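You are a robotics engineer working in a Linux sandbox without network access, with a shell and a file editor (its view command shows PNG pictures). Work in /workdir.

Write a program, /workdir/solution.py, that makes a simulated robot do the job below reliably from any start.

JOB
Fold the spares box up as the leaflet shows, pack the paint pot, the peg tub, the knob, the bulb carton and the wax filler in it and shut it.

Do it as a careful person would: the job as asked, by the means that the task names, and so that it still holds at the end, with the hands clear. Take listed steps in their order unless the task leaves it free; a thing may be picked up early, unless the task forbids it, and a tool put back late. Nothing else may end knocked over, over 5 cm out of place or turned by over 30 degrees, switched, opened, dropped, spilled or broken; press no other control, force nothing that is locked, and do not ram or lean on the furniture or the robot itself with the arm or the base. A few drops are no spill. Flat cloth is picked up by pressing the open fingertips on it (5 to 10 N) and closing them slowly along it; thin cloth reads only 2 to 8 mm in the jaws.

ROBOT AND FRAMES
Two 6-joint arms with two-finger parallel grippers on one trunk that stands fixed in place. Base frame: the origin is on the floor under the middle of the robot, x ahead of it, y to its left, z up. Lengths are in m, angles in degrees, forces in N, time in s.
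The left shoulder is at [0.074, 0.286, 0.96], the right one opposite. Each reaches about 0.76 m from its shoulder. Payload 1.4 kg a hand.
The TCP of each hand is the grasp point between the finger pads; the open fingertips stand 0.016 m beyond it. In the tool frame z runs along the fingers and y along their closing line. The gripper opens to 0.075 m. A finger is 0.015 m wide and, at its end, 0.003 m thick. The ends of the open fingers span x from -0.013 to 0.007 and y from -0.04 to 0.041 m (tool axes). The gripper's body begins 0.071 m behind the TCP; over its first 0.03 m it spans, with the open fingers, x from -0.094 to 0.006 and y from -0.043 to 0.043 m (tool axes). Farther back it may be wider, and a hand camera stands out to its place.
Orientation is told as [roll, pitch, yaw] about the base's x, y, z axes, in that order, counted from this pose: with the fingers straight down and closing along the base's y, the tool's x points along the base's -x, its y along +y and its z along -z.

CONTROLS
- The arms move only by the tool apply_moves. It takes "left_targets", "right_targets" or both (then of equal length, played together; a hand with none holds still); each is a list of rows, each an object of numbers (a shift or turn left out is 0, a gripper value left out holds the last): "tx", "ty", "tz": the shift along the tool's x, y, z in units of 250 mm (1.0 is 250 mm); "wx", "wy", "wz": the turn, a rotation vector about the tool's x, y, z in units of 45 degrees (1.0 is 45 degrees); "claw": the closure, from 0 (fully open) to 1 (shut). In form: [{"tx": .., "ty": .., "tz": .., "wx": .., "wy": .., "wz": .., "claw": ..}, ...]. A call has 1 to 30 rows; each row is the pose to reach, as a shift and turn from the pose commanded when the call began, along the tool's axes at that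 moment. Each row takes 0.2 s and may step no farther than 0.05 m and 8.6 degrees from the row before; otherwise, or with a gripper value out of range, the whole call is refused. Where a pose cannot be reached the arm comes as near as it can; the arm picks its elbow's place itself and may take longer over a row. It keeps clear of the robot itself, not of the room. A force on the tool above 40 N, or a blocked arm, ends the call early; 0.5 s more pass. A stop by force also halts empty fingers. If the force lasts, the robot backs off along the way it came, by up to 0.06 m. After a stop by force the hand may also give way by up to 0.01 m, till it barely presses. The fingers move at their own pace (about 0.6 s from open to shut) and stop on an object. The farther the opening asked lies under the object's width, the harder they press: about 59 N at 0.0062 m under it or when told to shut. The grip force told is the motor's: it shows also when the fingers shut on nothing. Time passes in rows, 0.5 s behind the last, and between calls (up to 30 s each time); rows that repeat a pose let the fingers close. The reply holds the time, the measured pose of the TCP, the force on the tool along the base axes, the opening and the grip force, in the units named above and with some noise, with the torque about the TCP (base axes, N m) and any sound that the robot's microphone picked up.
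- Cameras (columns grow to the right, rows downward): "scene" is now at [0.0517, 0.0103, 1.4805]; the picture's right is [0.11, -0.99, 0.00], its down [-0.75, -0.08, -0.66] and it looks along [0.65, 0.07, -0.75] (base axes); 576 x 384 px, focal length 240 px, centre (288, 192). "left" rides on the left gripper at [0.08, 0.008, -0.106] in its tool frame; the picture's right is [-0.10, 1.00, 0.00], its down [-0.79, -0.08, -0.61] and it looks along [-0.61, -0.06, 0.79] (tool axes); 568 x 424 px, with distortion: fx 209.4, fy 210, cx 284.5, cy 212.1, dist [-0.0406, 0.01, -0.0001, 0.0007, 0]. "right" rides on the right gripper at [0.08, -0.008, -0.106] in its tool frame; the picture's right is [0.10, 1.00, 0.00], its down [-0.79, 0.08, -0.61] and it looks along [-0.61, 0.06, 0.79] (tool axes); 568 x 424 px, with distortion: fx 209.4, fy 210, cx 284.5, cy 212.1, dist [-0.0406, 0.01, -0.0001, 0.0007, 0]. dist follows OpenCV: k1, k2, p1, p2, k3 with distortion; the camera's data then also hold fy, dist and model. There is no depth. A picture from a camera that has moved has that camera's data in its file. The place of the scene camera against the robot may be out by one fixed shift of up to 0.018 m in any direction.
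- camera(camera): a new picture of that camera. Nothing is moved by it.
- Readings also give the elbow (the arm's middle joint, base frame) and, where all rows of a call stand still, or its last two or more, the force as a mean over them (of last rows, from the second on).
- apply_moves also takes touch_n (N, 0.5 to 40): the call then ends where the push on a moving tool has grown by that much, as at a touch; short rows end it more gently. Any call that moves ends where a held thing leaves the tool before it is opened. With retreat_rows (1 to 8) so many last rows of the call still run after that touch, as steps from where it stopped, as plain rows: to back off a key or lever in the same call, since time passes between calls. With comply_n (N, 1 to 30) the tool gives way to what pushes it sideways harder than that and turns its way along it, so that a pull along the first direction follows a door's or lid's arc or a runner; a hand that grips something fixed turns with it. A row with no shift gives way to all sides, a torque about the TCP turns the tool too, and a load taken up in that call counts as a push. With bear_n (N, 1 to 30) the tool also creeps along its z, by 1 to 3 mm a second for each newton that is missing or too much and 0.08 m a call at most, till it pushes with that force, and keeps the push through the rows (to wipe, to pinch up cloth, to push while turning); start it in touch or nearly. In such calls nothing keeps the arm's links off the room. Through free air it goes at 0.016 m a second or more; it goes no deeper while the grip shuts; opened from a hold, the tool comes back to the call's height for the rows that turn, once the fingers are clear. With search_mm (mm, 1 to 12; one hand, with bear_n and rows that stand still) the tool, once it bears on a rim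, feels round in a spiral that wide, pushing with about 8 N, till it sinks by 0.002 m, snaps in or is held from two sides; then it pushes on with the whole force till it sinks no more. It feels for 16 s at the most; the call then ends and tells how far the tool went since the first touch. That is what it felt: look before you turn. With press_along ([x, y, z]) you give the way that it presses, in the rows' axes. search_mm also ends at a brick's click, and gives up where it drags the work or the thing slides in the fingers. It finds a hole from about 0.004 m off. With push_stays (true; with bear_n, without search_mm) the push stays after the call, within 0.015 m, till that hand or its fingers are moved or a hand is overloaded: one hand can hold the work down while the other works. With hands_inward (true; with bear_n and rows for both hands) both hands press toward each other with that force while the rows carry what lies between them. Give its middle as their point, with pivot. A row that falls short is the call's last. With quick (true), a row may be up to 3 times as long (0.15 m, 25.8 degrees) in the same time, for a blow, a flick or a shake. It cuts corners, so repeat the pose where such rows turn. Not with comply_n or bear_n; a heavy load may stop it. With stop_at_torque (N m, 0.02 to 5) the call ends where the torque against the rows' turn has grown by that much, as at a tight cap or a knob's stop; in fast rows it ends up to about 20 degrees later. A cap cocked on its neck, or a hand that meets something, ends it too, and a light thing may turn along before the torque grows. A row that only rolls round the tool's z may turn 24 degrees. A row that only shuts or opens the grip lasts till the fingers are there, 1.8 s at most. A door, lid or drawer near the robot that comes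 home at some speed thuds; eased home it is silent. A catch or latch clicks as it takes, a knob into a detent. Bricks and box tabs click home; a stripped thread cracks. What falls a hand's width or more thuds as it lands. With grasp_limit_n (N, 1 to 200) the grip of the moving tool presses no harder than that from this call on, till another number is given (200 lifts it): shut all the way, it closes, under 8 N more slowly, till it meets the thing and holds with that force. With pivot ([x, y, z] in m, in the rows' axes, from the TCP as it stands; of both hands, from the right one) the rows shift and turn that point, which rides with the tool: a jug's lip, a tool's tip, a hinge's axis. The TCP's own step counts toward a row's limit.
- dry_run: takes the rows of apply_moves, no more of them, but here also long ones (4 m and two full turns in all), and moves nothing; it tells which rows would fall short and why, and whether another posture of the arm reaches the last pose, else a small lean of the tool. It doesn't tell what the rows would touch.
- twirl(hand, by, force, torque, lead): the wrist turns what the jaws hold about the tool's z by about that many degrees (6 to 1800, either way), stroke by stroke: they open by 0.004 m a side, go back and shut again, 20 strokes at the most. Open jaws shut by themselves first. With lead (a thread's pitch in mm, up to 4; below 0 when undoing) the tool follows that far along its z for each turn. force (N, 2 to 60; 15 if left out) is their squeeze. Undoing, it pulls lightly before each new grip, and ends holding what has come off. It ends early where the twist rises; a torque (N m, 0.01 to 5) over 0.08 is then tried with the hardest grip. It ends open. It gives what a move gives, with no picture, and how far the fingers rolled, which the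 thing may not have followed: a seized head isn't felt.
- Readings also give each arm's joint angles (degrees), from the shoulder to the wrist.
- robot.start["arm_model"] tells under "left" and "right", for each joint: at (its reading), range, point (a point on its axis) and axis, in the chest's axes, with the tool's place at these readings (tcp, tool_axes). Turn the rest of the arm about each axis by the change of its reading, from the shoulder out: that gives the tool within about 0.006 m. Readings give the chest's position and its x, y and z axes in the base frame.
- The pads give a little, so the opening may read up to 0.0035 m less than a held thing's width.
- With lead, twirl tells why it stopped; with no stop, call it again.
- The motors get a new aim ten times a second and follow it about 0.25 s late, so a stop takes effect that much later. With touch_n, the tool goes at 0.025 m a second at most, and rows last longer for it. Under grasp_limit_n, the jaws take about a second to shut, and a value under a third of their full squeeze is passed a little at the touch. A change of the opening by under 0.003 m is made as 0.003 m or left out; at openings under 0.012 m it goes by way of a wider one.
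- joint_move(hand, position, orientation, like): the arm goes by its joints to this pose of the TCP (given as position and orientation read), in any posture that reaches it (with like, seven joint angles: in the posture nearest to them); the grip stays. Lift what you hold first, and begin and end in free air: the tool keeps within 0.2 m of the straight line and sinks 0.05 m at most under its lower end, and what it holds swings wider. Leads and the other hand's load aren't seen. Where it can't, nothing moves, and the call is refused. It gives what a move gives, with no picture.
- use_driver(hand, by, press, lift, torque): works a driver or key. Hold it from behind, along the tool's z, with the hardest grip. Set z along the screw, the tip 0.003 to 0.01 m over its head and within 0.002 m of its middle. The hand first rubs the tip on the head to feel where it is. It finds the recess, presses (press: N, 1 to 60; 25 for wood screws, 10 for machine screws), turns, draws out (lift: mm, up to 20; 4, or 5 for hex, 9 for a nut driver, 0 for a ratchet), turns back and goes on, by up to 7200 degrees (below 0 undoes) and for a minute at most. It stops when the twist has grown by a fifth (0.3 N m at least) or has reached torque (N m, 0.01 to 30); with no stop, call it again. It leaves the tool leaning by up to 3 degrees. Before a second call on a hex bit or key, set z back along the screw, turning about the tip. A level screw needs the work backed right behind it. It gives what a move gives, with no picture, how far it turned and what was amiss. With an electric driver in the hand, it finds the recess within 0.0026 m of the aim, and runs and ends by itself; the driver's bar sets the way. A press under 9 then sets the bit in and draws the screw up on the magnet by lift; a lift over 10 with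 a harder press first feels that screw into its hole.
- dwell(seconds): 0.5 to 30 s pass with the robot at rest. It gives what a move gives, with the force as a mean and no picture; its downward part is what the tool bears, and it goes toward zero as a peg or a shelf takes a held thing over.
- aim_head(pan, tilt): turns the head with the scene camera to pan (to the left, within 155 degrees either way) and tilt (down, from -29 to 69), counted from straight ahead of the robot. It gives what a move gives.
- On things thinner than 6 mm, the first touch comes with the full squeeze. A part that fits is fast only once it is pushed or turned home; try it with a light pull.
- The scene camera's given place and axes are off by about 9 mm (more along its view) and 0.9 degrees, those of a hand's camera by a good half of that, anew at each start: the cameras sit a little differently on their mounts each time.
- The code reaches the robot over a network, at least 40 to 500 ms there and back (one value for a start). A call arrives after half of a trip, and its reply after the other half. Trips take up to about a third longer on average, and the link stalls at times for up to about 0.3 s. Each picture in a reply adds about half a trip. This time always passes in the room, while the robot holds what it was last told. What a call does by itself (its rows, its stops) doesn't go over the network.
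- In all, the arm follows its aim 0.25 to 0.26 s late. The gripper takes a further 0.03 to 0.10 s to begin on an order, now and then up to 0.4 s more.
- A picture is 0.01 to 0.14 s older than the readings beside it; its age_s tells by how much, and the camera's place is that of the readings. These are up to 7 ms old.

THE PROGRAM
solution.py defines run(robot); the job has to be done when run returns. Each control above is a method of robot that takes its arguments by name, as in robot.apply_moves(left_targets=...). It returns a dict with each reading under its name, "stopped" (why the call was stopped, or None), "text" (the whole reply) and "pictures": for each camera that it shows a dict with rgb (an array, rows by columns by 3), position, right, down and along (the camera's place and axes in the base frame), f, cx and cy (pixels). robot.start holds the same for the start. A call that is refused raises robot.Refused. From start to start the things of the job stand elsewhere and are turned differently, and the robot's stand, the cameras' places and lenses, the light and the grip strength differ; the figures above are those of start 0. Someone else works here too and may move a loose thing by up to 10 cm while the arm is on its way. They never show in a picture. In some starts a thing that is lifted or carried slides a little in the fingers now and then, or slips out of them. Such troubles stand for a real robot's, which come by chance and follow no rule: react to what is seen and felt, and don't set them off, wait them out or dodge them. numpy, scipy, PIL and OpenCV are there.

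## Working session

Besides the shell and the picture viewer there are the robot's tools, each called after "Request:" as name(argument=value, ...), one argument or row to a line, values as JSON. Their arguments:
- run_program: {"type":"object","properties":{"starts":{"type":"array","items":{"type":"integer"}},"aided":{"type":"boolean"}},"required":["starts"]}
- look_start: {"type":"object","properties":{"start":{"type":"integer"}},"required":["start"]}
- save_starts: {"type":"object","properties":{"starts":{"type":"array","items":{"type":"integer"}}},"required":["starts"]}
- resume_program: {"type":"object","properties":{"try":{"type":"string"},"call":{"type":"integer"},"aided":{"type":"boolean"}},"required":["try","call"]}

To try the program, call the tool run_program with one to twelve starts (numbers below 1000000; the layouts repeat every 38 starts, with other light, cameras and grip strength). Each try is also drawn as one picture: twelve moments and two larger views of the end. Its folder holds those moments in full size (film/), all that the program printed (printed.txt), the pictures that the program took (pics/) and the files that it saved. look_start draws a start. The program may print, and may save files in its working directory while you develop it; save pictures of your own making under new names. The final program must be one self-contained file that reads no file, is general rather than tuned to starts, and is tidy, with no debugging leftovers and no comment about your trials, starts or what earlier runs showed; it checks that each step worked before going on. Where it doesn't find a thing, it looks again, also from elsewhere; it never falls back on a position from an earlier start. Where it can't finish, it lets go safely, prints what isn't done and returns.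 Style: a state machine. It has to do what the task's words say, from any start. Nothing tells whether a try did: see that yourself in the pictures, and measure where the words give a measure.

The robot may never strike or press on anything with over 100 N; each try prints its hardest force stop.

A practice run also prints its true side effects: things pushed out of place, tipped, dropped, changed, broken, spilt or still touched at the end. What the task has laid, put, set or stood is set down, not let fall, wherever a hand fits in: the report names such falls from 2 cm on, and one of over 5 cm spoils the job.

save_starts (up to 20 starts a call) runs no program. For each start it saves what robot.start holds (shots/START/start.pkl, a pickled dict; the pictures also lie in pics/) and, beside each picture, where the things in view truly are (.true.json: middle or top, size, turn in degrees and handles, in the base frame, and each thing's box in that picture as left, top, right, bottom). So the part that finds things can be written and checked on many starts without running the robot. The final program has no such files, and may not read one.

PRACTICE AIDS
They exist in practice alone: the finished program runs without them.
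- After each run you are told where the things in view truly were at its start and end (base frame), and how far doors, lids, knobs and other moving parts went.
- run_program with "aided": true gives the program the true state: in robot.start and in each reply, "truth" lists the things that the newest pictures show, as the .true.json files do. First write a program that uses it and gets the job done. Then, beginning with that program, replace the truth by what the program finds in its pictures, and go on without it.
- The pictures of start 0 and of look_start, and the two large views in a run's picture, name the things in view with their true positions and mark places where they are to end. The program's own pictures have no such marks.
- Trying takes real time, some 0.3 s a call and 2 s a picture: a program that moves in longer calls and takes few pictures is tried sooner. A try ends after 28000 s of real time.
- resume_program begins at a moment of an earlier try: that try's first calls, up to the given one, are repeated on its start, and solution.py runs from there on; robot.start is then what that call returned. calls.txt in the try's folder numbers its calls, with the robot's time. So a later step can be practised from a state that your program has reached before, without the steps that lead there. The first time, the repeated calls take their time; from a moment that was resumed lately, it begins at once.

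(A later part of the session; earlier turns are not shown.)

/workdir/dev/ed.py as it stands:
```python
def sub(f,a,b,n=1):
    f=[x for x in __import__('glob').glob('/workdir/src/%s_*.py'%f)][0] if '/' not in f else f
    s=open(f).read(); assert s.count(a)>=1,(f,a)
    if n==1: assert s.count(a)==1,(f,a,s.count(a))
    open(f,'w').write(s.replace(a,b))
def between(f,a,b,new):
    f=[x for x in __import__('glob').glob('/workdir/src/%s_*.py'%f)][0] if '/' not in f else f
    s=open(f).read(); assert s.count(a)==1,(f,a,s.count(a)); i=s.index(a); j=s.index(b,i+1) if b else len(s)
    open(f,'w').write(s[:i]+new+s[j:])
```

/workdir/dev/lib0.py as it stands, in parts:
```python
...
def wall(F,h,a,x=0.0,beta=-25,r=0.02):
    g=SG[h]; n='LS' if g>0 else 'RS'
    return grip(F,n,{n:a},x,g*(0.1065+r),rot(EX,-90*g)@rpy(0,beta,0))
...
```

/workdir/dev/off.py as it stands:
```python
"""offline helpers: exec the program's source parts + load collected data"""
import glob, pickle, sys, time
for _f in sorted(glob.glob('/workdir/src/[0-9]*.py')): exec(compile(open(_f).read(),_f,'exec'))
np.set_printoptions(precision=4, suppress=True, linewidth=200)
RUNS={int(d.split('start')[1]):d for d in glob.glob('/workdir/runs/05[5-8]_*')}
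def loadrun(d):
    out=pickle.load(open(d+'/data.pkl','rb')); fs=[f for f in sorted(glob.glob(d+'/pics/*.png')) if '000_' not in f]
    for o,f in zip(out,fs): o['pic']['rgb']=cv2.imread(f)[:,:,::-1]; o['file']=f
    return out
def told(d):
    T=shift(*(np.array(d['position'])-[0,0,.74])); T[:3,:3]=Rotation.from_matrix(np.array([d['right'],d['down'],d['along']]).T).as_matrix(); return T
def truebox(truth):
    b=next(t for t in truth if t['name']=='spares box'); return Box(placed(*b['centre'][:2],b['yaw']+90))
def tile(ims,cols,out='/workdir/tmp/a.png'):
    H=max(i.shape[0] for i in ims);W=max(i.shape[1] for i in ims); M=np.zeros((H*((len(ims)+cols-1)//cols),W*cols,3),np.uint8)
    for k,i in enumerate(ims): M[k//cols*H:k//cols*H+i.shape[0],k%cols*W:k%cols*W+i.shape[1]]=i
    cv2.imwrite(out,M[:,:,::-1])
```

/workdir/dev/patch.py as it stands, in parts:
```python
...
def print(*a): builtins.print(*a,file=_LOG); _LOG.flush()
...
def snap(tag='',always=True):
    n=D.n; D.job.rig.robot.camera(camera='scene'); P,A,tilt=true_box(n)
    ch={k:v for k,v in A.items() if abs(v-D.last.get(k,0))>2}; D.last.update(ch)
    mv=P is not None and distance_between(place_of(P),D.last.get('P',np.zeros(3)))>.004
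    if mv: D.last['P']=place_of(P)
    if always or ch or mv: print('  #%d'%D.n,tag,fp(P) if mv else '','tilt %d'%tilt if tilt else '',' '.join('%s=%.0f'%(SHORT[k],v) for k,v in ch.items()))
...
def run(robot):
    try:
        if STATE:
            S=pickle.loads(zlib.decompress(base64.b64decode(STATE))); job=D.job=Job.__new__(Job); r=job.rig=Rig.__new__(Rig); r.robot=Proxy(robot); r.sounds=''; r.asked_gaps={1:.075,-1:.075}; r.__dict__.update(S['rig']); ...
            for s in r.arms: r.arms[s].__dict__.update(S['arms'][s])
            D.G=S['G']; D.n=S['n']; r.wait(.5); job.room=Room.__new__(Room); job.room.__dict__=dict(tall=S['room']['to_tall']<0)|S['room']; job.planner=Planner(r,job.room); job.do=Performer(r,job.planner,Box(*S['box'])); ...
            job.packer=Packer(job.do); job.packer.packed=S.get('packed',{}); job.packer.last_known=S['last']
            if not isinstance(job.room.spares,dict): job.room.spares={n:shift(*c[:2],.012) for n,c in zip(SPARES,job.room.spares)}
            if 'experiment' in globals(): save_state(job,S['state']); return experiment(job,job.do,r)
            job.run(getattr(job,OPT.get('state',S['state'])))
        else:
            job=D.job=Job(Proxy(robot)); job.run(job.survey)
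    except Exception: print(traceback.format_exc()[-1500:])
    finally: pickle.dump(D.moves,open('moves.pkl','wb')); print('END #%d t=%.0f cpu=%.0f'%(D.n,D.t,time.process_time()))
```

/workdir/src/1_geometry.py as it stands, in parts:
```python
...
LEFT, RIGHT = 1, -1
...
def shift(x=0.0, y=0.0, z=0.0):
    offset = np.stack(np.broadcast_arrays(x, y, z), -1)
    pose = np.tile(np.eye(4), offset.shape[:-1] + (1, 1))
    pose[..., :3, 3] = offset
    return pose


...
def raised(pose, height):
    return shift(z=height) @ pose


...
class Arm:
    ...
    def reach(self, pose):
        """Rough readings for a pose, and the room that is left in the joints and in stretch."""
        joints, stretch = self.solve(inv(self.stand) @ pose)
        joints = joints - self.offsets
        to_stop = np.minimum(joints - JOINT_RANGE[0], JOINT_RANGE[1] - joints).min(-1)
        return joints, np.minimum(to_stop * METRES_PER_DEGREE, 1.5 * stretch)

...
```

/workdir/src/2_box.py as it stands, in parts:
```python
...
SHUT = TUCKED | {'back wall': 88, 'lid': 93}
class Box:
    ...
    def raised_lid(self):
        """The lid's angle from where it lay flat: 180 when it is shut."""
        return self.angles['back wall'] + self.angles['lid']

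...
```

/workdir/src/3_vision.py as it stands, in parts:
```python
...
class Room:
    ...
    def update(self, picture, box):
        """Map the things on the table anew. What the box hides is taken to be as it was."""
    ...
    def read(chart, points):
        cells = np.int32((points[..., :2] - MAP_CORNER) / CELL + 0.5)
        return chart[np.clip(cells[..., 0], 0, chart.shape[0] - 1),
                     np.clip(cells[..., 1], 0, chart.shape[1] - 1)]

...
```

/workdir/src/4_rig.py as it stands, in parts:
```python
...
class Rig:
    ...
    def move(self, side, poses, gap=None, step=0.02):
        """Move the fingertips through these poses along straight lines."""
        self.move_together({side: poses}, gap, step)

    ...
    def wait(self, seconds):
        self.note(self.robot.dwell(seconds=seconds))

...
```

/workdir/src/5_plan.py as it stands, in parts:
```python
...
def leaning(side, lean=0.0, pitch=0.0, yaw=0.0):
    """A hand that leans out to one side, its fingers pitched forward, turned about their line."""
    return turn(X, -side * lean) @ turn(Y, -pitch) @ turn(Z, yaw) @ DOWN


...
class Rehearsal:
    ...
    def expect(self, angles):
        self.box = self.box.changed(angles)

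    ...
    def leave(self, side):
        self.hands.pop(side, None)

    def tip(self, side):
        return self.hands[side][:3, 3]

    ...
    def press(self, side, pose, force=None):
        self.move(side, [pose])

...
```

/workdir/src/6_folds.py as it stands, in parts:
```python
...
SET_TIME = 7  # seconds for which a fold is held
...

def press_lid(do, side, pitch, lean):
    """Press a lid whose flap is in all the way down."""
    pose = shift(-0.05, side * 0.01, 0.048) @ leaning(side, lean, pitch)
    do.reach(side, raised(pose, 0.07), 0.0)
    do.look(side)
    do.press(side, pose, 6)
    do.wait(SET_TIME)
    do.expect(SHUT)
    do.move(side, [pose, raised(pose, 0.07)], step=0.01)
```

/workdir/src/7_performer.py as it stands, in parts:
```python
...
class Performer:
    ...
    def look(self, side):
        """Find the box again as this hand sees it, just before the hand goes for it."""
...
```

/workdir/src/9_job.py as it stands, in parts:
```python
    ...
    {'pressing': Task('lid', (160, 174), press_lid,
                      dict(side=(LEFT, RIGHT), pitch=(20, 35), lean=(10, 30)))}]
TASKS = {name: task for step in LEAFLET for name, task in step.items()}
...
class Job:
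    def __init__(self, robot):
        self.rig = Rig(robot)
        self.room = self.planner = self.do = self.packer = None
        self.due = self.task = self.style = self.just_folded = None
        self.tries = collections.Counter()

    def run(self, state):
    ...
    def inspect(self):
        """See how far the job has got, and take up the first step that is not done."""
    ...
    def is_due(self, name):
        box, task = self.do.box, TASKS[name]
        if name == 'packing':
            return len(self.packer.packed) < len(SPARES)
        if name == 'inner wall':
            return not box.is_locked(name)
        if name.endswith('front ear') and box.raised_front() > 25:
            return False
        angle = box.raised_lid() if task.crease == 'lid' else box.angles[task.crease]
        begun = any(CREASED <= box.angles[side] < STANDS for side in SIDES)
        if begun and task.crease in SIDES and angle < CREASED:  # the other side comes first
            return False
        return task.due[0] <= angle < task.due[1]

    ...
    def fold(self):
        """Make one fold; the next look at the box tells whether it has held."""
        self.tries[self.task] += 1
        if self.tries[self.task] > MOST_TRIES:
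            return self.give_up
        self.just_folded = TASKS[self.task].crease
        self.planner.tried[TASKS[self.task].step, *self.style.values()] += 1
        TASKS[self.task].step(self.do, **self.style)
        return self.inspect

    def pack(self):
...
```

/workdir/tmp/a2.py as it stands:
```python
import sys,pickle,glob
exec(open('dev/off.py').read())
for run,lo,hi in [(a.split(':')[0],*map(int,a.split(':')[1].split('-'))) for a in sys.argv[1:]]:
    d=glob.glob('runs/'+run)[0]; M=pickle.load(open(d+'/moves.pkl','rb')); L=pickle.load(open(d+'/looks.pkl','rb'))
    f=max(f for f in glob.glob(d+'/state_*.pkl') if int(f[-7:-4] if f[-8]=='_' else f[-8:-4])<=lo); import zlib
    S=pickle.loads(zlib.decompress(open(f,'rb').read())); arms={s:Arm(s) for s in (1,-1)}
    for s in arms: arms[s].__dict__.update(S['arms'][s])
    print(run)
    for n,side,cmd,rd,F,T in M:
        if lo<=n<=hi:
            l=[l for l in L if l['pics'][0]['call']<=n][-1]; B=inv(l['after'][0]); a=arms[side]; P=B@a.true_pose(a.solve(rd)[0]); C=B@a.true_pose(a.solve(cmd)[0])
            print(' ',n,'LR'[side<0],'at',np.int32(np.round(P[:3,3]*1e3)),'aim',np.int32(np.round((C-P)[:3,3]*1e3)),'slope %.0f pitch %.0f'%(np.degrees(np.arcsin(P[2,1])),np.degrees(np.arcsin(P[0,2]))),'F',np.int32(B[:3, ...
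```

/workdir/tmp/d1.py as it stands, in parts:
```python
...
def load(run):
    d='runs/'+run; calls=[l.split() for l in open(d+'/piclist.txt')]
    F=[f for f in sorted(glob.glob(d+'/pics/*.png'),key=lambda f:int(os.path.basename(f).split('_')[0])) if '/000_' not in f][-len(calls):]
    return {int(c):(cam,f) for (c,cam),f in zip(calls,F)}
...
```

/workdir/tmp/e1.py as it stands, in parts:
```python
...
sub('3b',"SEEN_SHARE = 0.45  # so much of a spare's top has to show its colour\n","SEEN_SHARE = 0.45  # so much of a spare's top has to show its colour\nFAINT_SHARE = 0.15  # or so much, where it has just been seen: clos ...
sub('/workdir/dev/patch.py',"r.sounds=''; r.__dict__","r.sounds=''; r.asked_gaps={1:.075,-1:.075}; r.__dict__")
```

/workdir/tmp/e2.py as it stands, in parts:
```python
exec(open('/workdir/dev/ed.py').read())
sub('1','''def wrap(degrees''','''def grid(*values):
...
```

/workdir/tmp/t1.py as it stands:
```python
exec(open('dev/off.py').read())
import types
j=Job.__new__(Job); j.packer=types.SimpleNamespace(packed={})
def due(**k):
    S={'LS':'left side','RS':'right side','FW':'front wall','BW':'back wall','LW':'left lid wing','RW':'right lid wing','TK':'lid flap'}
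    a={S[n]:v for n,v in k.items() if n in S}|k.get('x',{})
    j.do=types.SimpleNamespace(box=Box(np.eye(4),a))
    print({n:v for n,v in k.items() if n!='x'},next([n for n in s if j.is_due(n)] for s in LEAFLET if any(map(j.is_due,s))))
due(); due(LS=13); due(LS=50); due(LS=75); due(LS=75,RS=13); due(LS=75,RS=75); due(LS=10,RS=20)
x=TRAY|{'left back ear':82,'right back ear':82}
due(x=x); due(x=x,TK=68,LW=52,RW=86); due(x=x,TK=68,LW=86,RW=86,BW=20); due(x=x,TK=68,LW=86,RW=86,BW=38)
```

Request:
run_program(
  starts=[128],
  aided=true,
)

```text
start 128: the program ran to its end; ended at 1828 s after 865 calls; force stops 0; side effects: none; picture: runs/101_start128/film.png
truly, at the start (base frame, m): spares box middle [0.395, 0.037, 0.741], turned -74.0 degrees; paint pot middle [0.708, -0.201, 0.77], turned -90.0 degrees; spares box inside top [0.396, 0.037, 0.743], turned -74.0 degrees; peg tub middle [0.686, -0.285, 0.765], turned -90.0 degrees; knob middle [0.621, -0.201, 0.766], turned -90.0 degrees; bulb carton middle [0.591, -0.283, 0.768], turned -82.0 degrees; wax filler middle [0.518, -0.221, 0.762], turned -95.0 degrees; spares box wall top middle [0.272, 0.002, 0.741], turned to -0.0 degrees (shut 90.0, open 0.0); spares box front wall middle [0.298, 0.009, 0.741], turned to -0.0 degrees (shut 90.0, open 0.0); spares box inner wall middle [0.247, -0.006, 0.741], turned to 0.0 degrees (shut 90.0, open 0.0); spares box left front ear middle [0.26, 0.133, 0.741], turned to -0.0 degrees (shut 90.0, open 0.0); spares box left side middle [0.358, 0.162, 0.741], turned to 0.0 degrees (shut 90.0, open 0.0); spares box right front ear middle [0.332, -0.116, 0.741], turned to -0.0 degrees (shut 90.0, open 0.0); spares box right side middle [0.431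, -0.088, 0.741], turned to 0.0 degrees (shut 90.0, open 0.0); spares box back wall middle [0.491, 0.065, 0.741], turned to -0.0 degrees (shut 90.0, open 0.0); spares box left back ear middle [0.454, 0.189, 0.741], turned to 0.0 degrees (shut 90.0, open 0.0)
truly, at the end (base frame, m): 
truly, parts that move: spares box wall top turns from 90 (shut) to 0 (open) degrees: -0 at the start, -0 to 98.7 on the way, 79.9 at the end; spares box front wall turns from 90 (shut) to 0 (open) degrees: -0 at the start, -0 to 90.9 on the way, 89.5 at the end; spares box inner wall turns from 90 (shut) to 0 (open) degrees: 0 at the start, 0 to 108.7 on the way, 99.1 at the end; spares box left front ear turns from 90 (shut) to 0 (open) degrees: -0 at the start, -1.2 to 137.6 on the way, 89.6 at the end; spares box left side turns from 90 (shut) to 0 (open) degrees: 0 at the start, 0 to 135.2 on the way, 89.5 at the end; spares box right front ear turns from 90 (shut) to 0 (open) degrees: -0 at the start, -1.3 to 138.5 on the way, 89.6 at the end; spares box right side turns from 90 (shut) to 0 (open) degrees: 0 at the start, 0 to 135.1 on the way, 89 at the end; spares box back wall turns from 90 (shut) to 0 (open) degrees: -0 at the start, -0.6 to 90.5 on the way, 87 at the end
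```

```bash
cd /workdir; cat dev/sm; dev/sm 101 | cut -c1-600; tail -4 runs/101_start128/log.txt
```

```text
#!/usr/bin/env python3
"""dev/sm RUN: one summary per start"""
import sys,glob,re
S={'left side':'LS','right side':'RS','left front ear':'LFE','right front ear':'RFE','left back ear':'LBE','right back ear':'RBE','front wall':'FW','inner wall':'IW','back wall':'BW','lid flap':'TK','left lid wing':'LW','right lid wing':'RW','shutting':'LID','pressing':'PR','pack':'P','recover':'~','survey':'sv','calibrate':'cal'}
for d in sorted(glob.glob('/workdir/runs/%s*'%sys.argv[1]),key=lambda d:int(d.split('start')[1])):
    out=[]
    try: L=open(d+'/log.txt').read().split('\n')
    except Exception: print(d,'no log'); continue
    for i,l in enumerate(L):
        m=re.match(r'== (.*?) #(\d+)',l)
        if m and m[1] not in('recover','survey','calibrate'): out.append(S.get(m[1].replace(' further',''),m[1])+'+'*('further' in m[1]))
        elif l.startswith('Setback'): out.append('[%s]'%l[9:70].replace('the ','').rstrip('.'))
        elif l.startswith(('Not done','END','Done')) or 'Error' in l: out.append(l[:110])
    print(d.split('start')[1]+':',' '.join(out))
128: RS LS LS LS LFE LBE RFE RBE FW IW TK LW RW LW+ RW+ BW P P P P P LID Done: the box is folded, packed and shut. END #865 t=1827 cpu=98
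 look #830 (0.489 0.031 -20.9) err -1 -4 -0.0  BW=90 LID=63 RBE=90(-5) RW=87(+12) 
 inspect #865 (0.494 0.031 -21.6) err -4 -1 -0.2  BW=87 LID=89 TK=90 
Done: the box is folded, packed and shut.
END #865 t=1827 cpu=98
```

View /workdir/runs/101_start128/film.png

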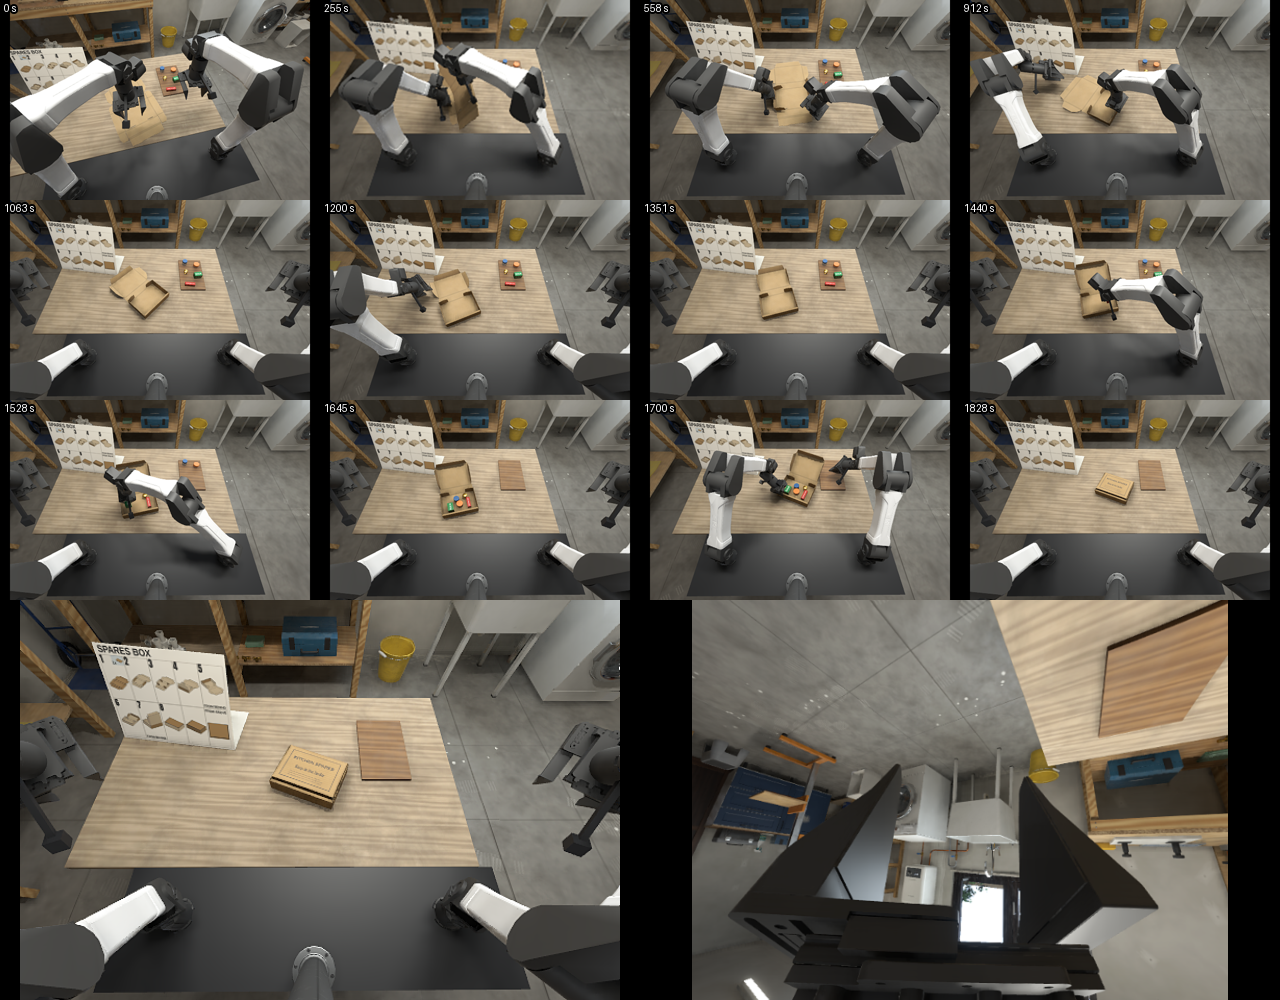

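```bash
cd /workdir; for d in runs/089_* runs/097_* runs/101_*; do if grep -q "^Done" $d/log.txt; then python3 - $d <<'EOF'
import sys,pickle,numpy as np
d=sys.argv[1]; L=pickle.load(open(d+'/looks.pkl','rb')); l=L[-1]; T=l['truth'][1]; E=l['after'][1]
tk=[x['truth'][1].get('lid flap') for x in L if x['truth'][1].get('lid flap') and x['truth'][1].get('lid',0)<40]
lw=[[x['truth'][1].get(n) for x in L if x['truth'][1].get(n) and x['truth'][1].get('lid',0)<40][-1] for n in('left lid wing','right lid wing')]
print(d[5:],'true BW %s LID %s TK %s'%(T.get('back wall'),T.get('lid'),T.get('lid flap')),'est %.1f %.1f = %.1f'%(E['back wall'],E['lid'],E['back wall']+E['lid']),'TK before',tk[-1],'wings',lw,'PR' if '== pressing' in open(d+'/log.txt').read() else '')
EOF
fi; done; tail -12 runs/101_start128/log.txt | cut -c1-200; tail -3 runs/101_start128/piclist.txt; dev/pic 101_start128 859-865 -c 3 -s 1
```

```text
089_start40 true BW 89.1 LID 93.4 TK 86.7 est 87.3 91.4 = 178.7 TK before 62.7 wings [86.8, 86.7] 
089_start43 true BW None LID None TK None est 88.1 87.3 = 175.5 TK before 62.8 wings [86.8, 86.9] PR
089_start45 true BW 86.7 LID 86.7 TK 90.7 est 89.5 85.1 = 174.7 TK before 65.7 wings [86.4, 86.8] 
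089_start50 true BW 89.1 LID 93.4 TK 86.7 est 90.5 89.0 = 179.4 TK before 56.6 wings [86.7, 86.5] 
089_start53 true BW 87.4 LID 94.2 TK 85.5 est 88.5 89.9 = 178.4 TK before 59.2 wings [86.7, 87.2] 
089_start61 true BW 87.3 LID 92.9 TK 86.7 est 86.7 92.0 = 178.7 TK before 66.4 wings [86.8, 86.2] 
089_start62 true BW 87.3 LID 93.1 TK 86.5 est 87.1 90.3 = 177.4 TK before 62.3 wings [86.6, 86.4] 
089_start64 true BW 86.9 LID 88.2 TK 90.0 est 89.2 85.1 = 174.3 TK before 65.4 wings [86.9, 86.9] 
089_start74 true BW None LID None TK None est 81.9 96.2 = 178.1 TK before 61.3 wings [86.4, 86.8] 
097_start109 true BW 89.2 LID 93.3 TK 86.7 est 90.4 88.7 = 179.1 TK before 60.9 wings [86.4, 87.3] 
097_start110 true BW 89.8 LID 92.9 TK 87.3 est 90.8 88.8 = 179.6 TK before 64.8 wings [86.5, 86.8] 
097_start76 true BW 87.3 LID 92.6 TK 87.0 est 86.7 91.4 = 178.1 TK before 60.8 wings [86.4, 86.8] 
097_start80 true BW 90.0 LID 92.3 TK 87.9 est 89.3 89.6 = 179.0 TK before 61.1 wings [86.4, 86.6] 
097_start85 true BW 87.3 LID 93.2 TK 86.4 est 90.9 83.9 = 174.8 TK before 68.2 wings [86.4, 86.8] 
097_start86 true BW 87.3 LID 93.6 TK 86.1 est 90.8 85.9 = 176.7 TK before 55.8 wings [87.0, 86.9] 
097_start87 true BW 87.5 LID 94.3 TK 85.5 est 86.7 91.7 = 178.4 TK before 66.6 wings [86.9, 86.7] 
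097_start89 true BW None LID None TK None est 86.8 91.9 = 178.7 TK before 67.4 wings [86.7, 86.5] PR
101_start128 true BW 87.0 LID 88.9 TK 89.7 est 87.2 88.7 = 175.9 TK before 67.9 wings [86.8, 86.9] 
  find peg tub 2 -1 err -4 -1 3, -0 
 inspect #760 (0.388 0.129 13.9) err -3 1 -0.3   
  choose room 27 (0.475 0.012 -24) -1 25 20
 inspect #776 (0.478 0.020 -23.4) err -1 -0 -0.2   
== shutting #776 t=1683 (0.477 0.020 -23.7) -1 25 20
 look #780 (0.478 0.020 -23.5) err -2 -1 -0.2  RW=87(+6) 
 look #784 (0.479 0.019 -23.8) err 1 -2 -0.3  RW=87(+6) 
 look #810 (0.484 0.022 -22.9) err 0 -3 -0.3  LID=16(-5) TK=68(+8) RW=87(+10) 
 look #830 (0.489 0.031 -20.9) err -1 -4 -0.0  BW=90 LID=63 RBE=90(-5) RW=87(+12) 
 inspect #865 (0.494 0.031 -21.6) err -4 -1 -0.2  BW=87 LID=89 TK=90 
Done: the box is folded, packed and shut.
END #865 t=1827 cpu=98
861 left
863 right
865 scene
```

View /workdir/tmp/a.png

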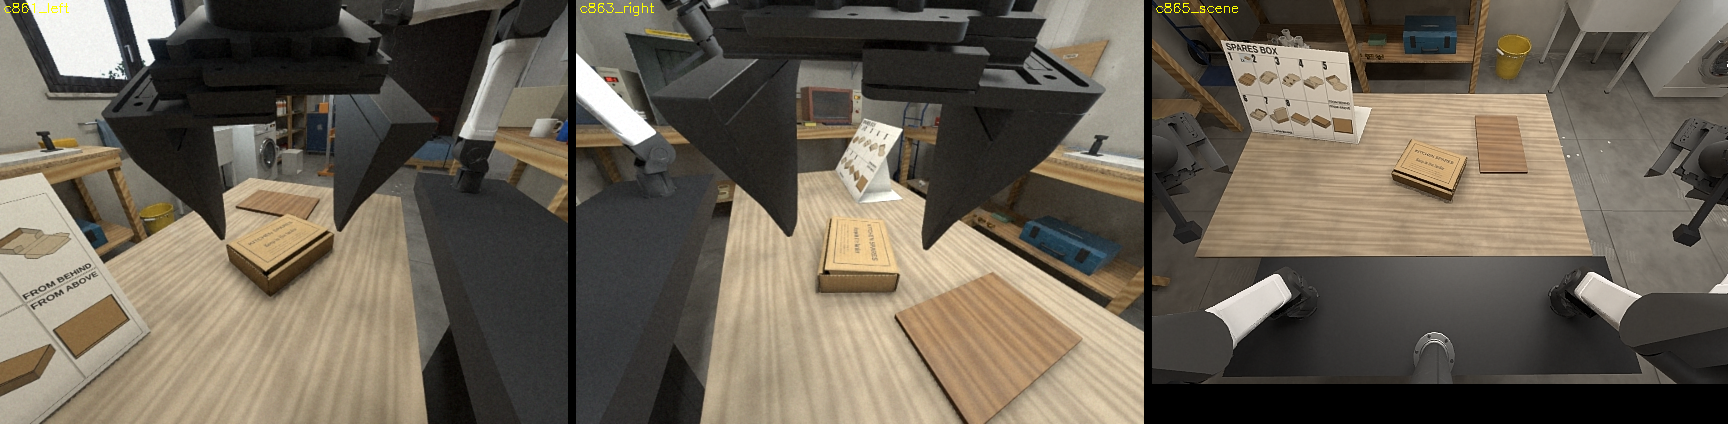

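```bash
cd /workdir; python3 tmp/a2.py 101_start128:831-860 | cut -c1-160; cat > tmp/e.py <<'EOF'
def experiment(job,do,r):
    snap('start')
    for force,t in ((6,7),(12,25)):
        side=-1; pose=shift(-0.05,side*0.01,0.048)@leaning(side,10,20)
        do.reach(side,raised(pose,0.07),0.0); do.look(side); do.press(side,pose,force); snap('pressed %s %s'%(force,do.tip(side).round(3)))
        do.wait(t); snap('held'); do.move(side,[pose],step=.01); snap('eased'); do.move(side,[raised(pose,0.07)],step=.01); snap('off'); do.leave(side); do.wait(20); snap('later')
    do.inspect()
EOF
dev/build resume=101_start128:865 exp=tmp/e.py
```

```text
101_start128
  831 L at [-54  11  99] aim [-1  1 -5] slope 19 pitch 20 F [0 0 1]
  832 R at [108 -13  19] aim [1 3 6] slope 1 pitch -1 F [-2 -2  0]
  833 R at [ 89 -13  18] aim [0 3 7] slope 1 pitch -1 F [3 3 0]
  834 L at [-53  12  90] aim [6 0 1] slope 18 pitch 19 F [-2  0  1]
  835 L at [-52  12  89] aim [9 0 3] slope 17 pitch 18 F [-5  0  1]
  836 L at [-49  13  90] aim [11 -1  4] slope 17 pitch 18 F [-6  0  1]
  837 L at [-49  12  91] aim [12 -1  4] slope 16 pitch 18 F [-6  0  0]
  838 L at [-42  12  87] aim [16 -1  4] slope 16 pitch 17 F [-4  0  2]
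  839 L at [-38  13  87] aim [22 -1  4] slope 15 pitch 16 F [-4  1  1]
  840 L at [-37  13  85] aim [25 -3  6] slope 14 pitch 15 F [-7  2  3]
  841 L at [-34  13  86] aim [28 -4  7] slope 13 pitch 14 F [-7  1  3]
  842 L at [-33  13  78] aim [30 -6  6] slope 13 pitch 14 F [-5  0  4]
  843 L at [-33  12  73] aim [35 -8 10] slope 12 pitch 13 F [-9  2  3]
  844 L at [-32  11  74] aim [36 -9 12] slope 11 pitch 13 F [-7  1  1]
  845 L at [-31  10  75] aim [36 -9 14] slope 11 pitch 13 F [-7  2  2]
  846 L at [-30  10  73] aim [34 -9  7] slope 11 pitch 13 F [-5  2  4]
  847 L at [-31  10  66] aim [ 36 -10   9] slope 11 pitch 13 F [-2  0  3]
  848 L at [-30  10  65] aim [ 37 -10  11] slope 11 pitch 13 F [-7  1  3]
  849 L at [-30  10  66] aim [ 37 -11  12] slope 11 pitch 13 F [-10   3   2]
  850 L at [-30   9  61] aim [ 36 -10   9] slope 11 pitch 13 F [-5  2  3]
  851 L at [-30   9  58] aim [ 37 -11  11] slope 11 pitch 13 F [-5  1  4]
  852 L at [-30   9  58] aim [ 37 -11  12] slope 11 pitch 13 F [-5  1  1]
  853 L at [-30   9  58] aim [ 37 -11  13] slope 11 pitch 13 F [-6  2  2]
  854 L at [-44  11  60] aim [-10  -2  -2] slope 21 pitch 22 F [2 0 0]
  855 L at [-45  11  56] aim [-33   4 -34] slope 21 pitch 22 F [0 0 9]
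  857 R at [130 -15  89] aim [2 2 5] slope -2 pitch 2 F [-1 -1  0]
  858 L at [-60  13 110] aim [ 1 -4  7] slope 18 pitch 20 F [ 1  0 -1]
  859 L at [-216  209  265] aim [-1  0  5] slope 0 pitch 19 F [ 0  0 -1]
  860 R at [ -17 -294  275] aim [-8 -1 -5] slope -1 pitch 5 F [0 0 1]
/workdir/runs/101_start128/state_858.pkl inspect
```

Request:
resume_program(
  try="101_start128",
  call=865,
  aided=true,
)

```text
start 128: the program ran to its end; ended at 1964 s after 37 calls; force stops 0; side effects: none; picture: runs/102_start128/film.png
truly, at the start (base frame, m): spares box middle [0.395, 0.037, 0.741], turned -74.0 degrees; paint pot middle [0.708, -0.201, 0.77], turned -90.0 degrees; spares box inside top [0.396, 0.037, 0.743], turned -74.0 degrees; peg tub middle [0.686, -0.285, 0.765], turned -90.0 degrees; knob middle [0.621, -0.201, 0.766], turned -90.0 degrees; bulb carton middle [0.591, -0.283, 0.768], turned -82.0 degrees; wax filler middle [0.518, -0.221, 0.762], turned -95.0 degrees; spares box wall top middle [0.272, 0.002, 0.741], turned to -0.0 degrees (shut 90.0, open 0.0); spares box front wall middle [0.298, 0.009, 0.741], turned to -0.0 degrees (shut 90.0, open 0.0); spares box inner wall middle [0.247, -0.006, 0.741], turned to 0.0 degrees (shut 90.0, open 0.0); spares box left front ear middle [0.26, 0.133, 0.741], turned to -0.0 degrees (shut 90.0, open 0.0); spares box left side middle [0.358, 0.162, 0.741], turned to 0.0 degrees (shut 90.0, open 0.0); spares box right front ear middle [0.332, -0.116, 0.741], turned to -0.0 degrees (shut 90.0, open 0.0); spares box right side middle [0.431, -0.088, 0.741], turned to 0.0 degrees (shut 90.0, open 0.0); spares box back wall middle [0.491, 0.065, 0.741], turned to -0.0 degrees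 (shut 90.0, open 0.0); spares box left back ear middle [0.454, 0.189, 0.741], turned to 0.0 degrees (shut 90.0, open 0.0)
truly, at the end (base frame, m): spares box inside top [0.489, 0.02, 0.743], turned -113.0 degrees
truly, parts that move: spares box wall top turns from 90 (shut) to 0 (open) degrees: -0 at the start, -0 to 98.7 on the way, 88.8 at the end; spares box front wall turns from 90 (shut) to 0 (open) degrees: -0 at the start, -0 to 90.9 on the way, 89.4 at the end; spares box inner wall turns from 90 (shut) to 0 (open) degrees: 0 at the start, 0 to 108.7 on the way, 91.1 at the end; spares box left front ear turns from 90 (shut) to 0 (open) degrees: -0 at the start, -1.2 to 137.6 on the way, 89.6 at the end; spares box left side turns from 90 (shut) to 0 (open) degrees: 0 at the start, 0 to 135.2 on the way, 89.6 at the end; spares box right front ear turns from 90 (shut) to 0 (open) degrees: -0 at the start, -1.3 to 138.5 on the way, 89.6 at the end; spares box right side turns from 90 (shut) to 0 (open) degrees: 0 at the start, 0 to 135.1 on the way, 89.7 at the end; spares box back wall turns from 90 (shut) to 0 (open) degrees: -0 at the start, -0.6 to 90.3 on the way, 87.5 at the end
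```

```bash
cd /workdir; dev/lg 102 | cut -c1-200; python3 tmp/a2.py 102_start128:866-900 | cut -c1-120; dev/pic 102_start128 895-905 -c 3 -s 1
```

```text
--- runs/102_start128
  #867 start (0.494 0.031 -21.6)  
  #872 pressed 6 [-0.055 -0.028  0.043]   LID=95 TK=85
  #874 held   
  #876 eased (0.496 0.033 -22.4)  
  #878 off   
  #881 later   
 look #884 (0.496 0.033 -22.4) err -1 -3 -0.0   
  #886 pressed 12 [-0.065 -0.039  0.046]   WT=88 IW=92
  #888 held   
  #890 eased   
  #892 off   
  #895 later   
 inspect #902 (0.495 0.033 -22.6) LID=93 
END #902 t=1964 cpu=3
102_start128Traceback (most recent call last):
  File "/workdir/tmp/a2.py", line 11, in <module>
    l=[l for l in L if l['pics'][0]['call']<=n][-1]; B=inv(l['after'][0]); a=arms[side]; P=B@a.true_pose(a.solve(rd)[0]); C=B@a.true_pose(a.solve(cmd)[0])
      ~~~~~~~~~~~~~~~~~~~~~~~~~~~~~~~~~~~~~~~~~^^^^
IndexError: list index out of range
```

View /workdir/tmp/a.png

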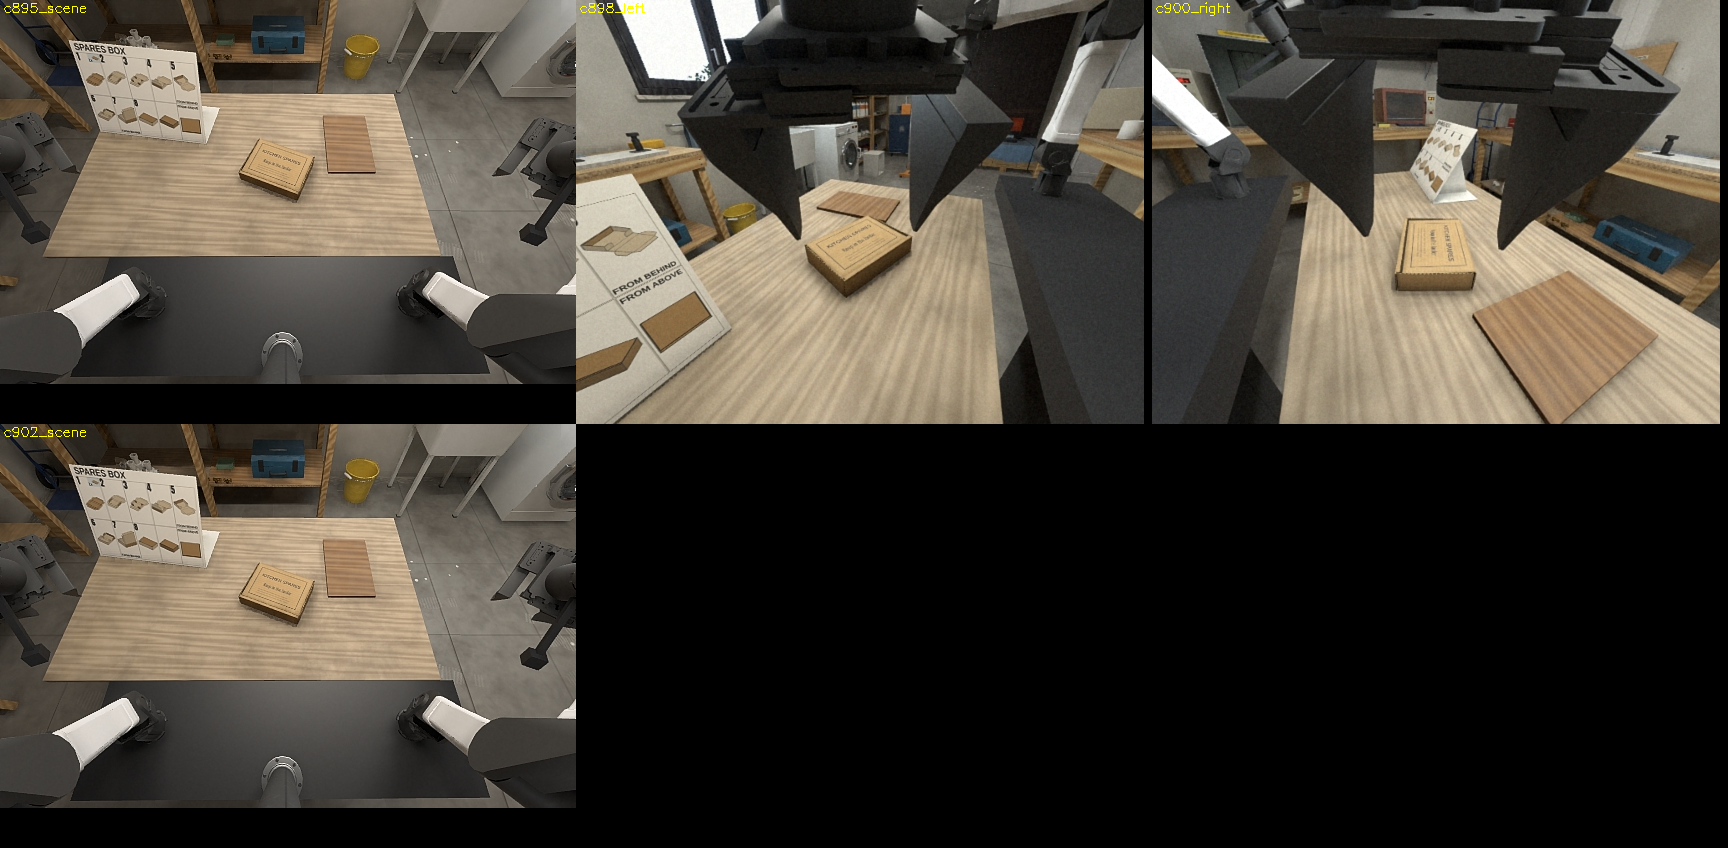

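```bash
cd /workdir; python3 - <<'EOF'
exec(open('/workdir/dev/ed.py').read())
between('6',"def press_lid(",None,'''def press_lid(do, side, pitch, lean):
    """Press a lid whose flap is in all the way down, and then the rim of the front wall."""
    lid, rim = (shift(x, side * 0.01, z) @ leaning(side, lean, pitch)
                for x, z in ((-0.05, 0.047), (-0.071, 0.05)))
    do.reach(side, raised(lid, 0.07), 0.0)
    do.look(side)
    for pose, force in ((lid, 6), (rim, 13)):
        do.move(side, [raised(pose, 0.025), raised(pose, 0.003)], step=0.01)
        do.press(side, pose, force)
        do.wait(SET_TIME)
        do.move(side, [pose, raised(pose, 0.025)], step=0.01)
    do.expect(SHUT)
    do.move(side, [raised(rim, 0.07)])


''')
sub('9',"dict(side=(LEFT, RIGHT), pitch=(20, 35), lean=(10, 30)))}]","dict(side=(LEFT, RIGHT), pitch=(0, 8, 20), lean=(10, 25)))}]")
sub('9',"""        self.tries = collections.Counter()
""","""        self.tries, self.made = collections.Counter(), set()
""")
sub('9',"""        if name.endswith('front ear')""","""        if name == 'pressing' and name not in self.made:  # the last millimetres do not show
            return box.raised_lid() >= task.due[0]
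        if name.endswith('front ear')""")
sub('9',"""        TASKS[self.task].step(self.do, **self.style)
""","""        TASKS[self.task].step(self.do, **self.style)
        self.made.add(self.task)
""")
sub('/workdir/dev/patch.py',"job.__dict__.update(S['job']);","job.made=set(); job.__dict__.update(S['job']);")
EOF
sed -i 's/j=Job.__new__(Job);/j=Job.__new__(Job); j.made=set();/' tmp/t1.py; python3 tmp/t1.py | tail -2; dev/build resume=101_start128:865 snap=pressing
```

```text
{'TK': 68, 'LW': 86, 'RW': 86, 'BW': 20} ['back wall']
{'TK': 68, 'LW': 86, 'RW': 86, 'BW': 38} ['packing']
/workdir/runs/101_start128/state_858.pkl inspect
```

Request:
resume_program(
  try="101_start128",
  call=865,
  aided=true,
)

```text
start 128: the program ran to its end; ended at 1899 s after 34 calls; force stops 0; side effects: none; picture: runs/103_start128/film.png
truly, at the start (base frame, m): spares box middle [0.395, 0.037, 0.741], turned -74.0 degrees; paint pot middle [0.708, -0.201, 0.77], turned -90.0 degrees; spares box inside top [0.396, 0.037, 0.743], turned -74.0 degrees; peg tub middle [0.686, -0.285, 0.765], turned -90.0 degrees; knob middle [0.621, -0.201, 0.766], turned -90.0 degrees; bulb carton middle [0.591, -0.283, 0.768], turned -82.0 degrees; wax filler middle [0.518, -0.221, 0.762], turned -95.0 degrees; spares box wall top middle [0.272, 0.002, 0.741], turned to -0.0 degrees (shut 90.0, open 0.0); spares box front wall middle [0.298, 0.009, 0.741], turned to -0.0 degrees (shut 90.0, open 0.0); spares box inner wall middle [0.247, -0.006, 0.741], turned to 0.0 degrees (shut 90.0, open 0.0); spares box left front ear middle [0.26, 0.133, 0.741], turned to -0.0 degrees (shut 90.0, open 0.0); spares box left side middle [0.358, 0.162, 0.741], turned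 to 0.0 degrees (shut 90.0, open 0.0); spares box right front ear middle [0.332, -0.116, 0.741], turned to -0.0 degrees (shut 90.0, open 0.0); spares box right side middle [0.431, -0.088, 0.741], turned to 0.0 degrees (shut 90.0, open 0.0); spares box back wall middle [0.491, 0.065, 0.741], turned to -0.0 degrees (shut 90.0, open 0.0); spares box left back ear middle [0.454, 0.189, 0.741], turned to 0.0 degrees (shut 90.0, open 0.0)
truly, at the end (base frame, m): 
truly, parts that move: spares box wall top turns from 90 (shut) to 0 (open) degrees: -0 at the start, -0 to 84.8 on the way, 84.8 at the end; spares box front wall turns from 90 (shut) to 0 (open) degrees: -0 at the start, -0 to 89.5 on the way, 89.4 at the end; spares box inner wall turns from 90 (shut) to 0 (open) degrees: 0 at the start, 0 to 99.1 on the way, 94.3 at the end; spares box left front ear turns from 90 (shut) to 0 (open) degrees: -0 at the start, -0 to -0 on the way, -0 at the end; spares box left side turns from 90 (shut) to 0 (open) degrees: 0 at the start, 0 to 89.6 on the way, 89.6 at the end; spares box right front ear turns from 90 (shut) to 0 (open) degrees: -0 at the start, -0 to -0 on the way, -0 at the end; spares box right side turns from 90 (shut) to 0 (open) degrees: 0 at the start, 0 to 89.7 on the way, 89.7 at the end; spares box back wall turns from 90 (shut) to 0 (open) degrees: -0 at the start, -0 to 87.9 on the way, 87.4 at the end
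```

```bash
cd /workdir; dev/lg 103 | cut -c1-200
```

```text
--- runs/103_start128
 inspect #873 (0.490 0.030 -21.9) LID=89 
== pressing #873 t=1844 (0.490 0.030 -21.9) 1 0 10
 look #876 (0.492 0.032 -21.9)  
 inspect #899 (0.492 0.030 -21.8)  
Done: the box is folded, packed and shut.
END #899 t=1898 cpu=5
```

```bash
cd /workdir; python3 tmp/a2.py 103_start128:877-892 | cut -c1-120; python3 -c "
import pickle; l=pickle.load(open('runs/103_start128/looks.pkl','rb'))[-1]; print({k:round(float(v),1) for k,v in l['after'][1].items() if k in('lid','back wall')})"; dev/pic 103_start128 893-899 -c 3 -s 1
```

```text
103_start128
  877 L at [-50  11  56] aim [ 0 -1 -6] slope -10 pitch -0 F [-5  0  2]
  879 L at [-51  10  43] aim [ -3   5 -15] slope -10 pitch -0 F [3 0 3]
  882 L at [-51  11  66] aim [ 1 -1  6] slope -10 pitch -1 F [0 0 0]
  884 L at [-71  12  58] aim [ 0 -2 -5] slope -10 pitch 0 F [0 0 0]
  886 L at [-72  13  48] aim [ -9   8 -36] slope -10 pitch -0 F [ 2  0 12]
  889 L at [-71  11  71] aim [ 0 -1  4] slope -10 pitch -0 F [1 0 0]
  891 L at [-71  12 116] aim [ 0 -2  4] slope -10 pitch -0 F [-2  0  0]
{'back wall': 85.4, 'lid': 93.3}
```

View /workdir/tmp/a.png

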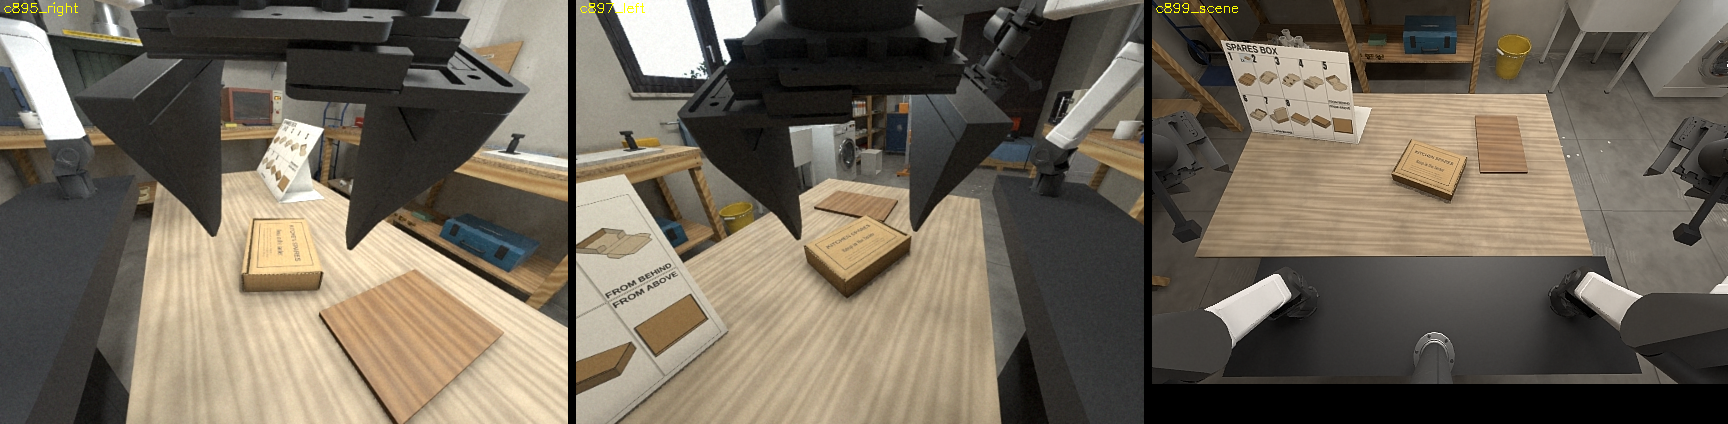

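```bash
cd /workdir; cp -r src src_104; dev/build; tail -c 200 solution.py
```

```text
.survey)
    except Exception: print(traceback.format_exc()[-1500:])
    finally: pickle.dump(D.moves,open('moves.pkl','wb')); print('END #%d t=%.0f cpu=%.0f'%(D.n,D.t,time.process_time()))

STATE=''
```

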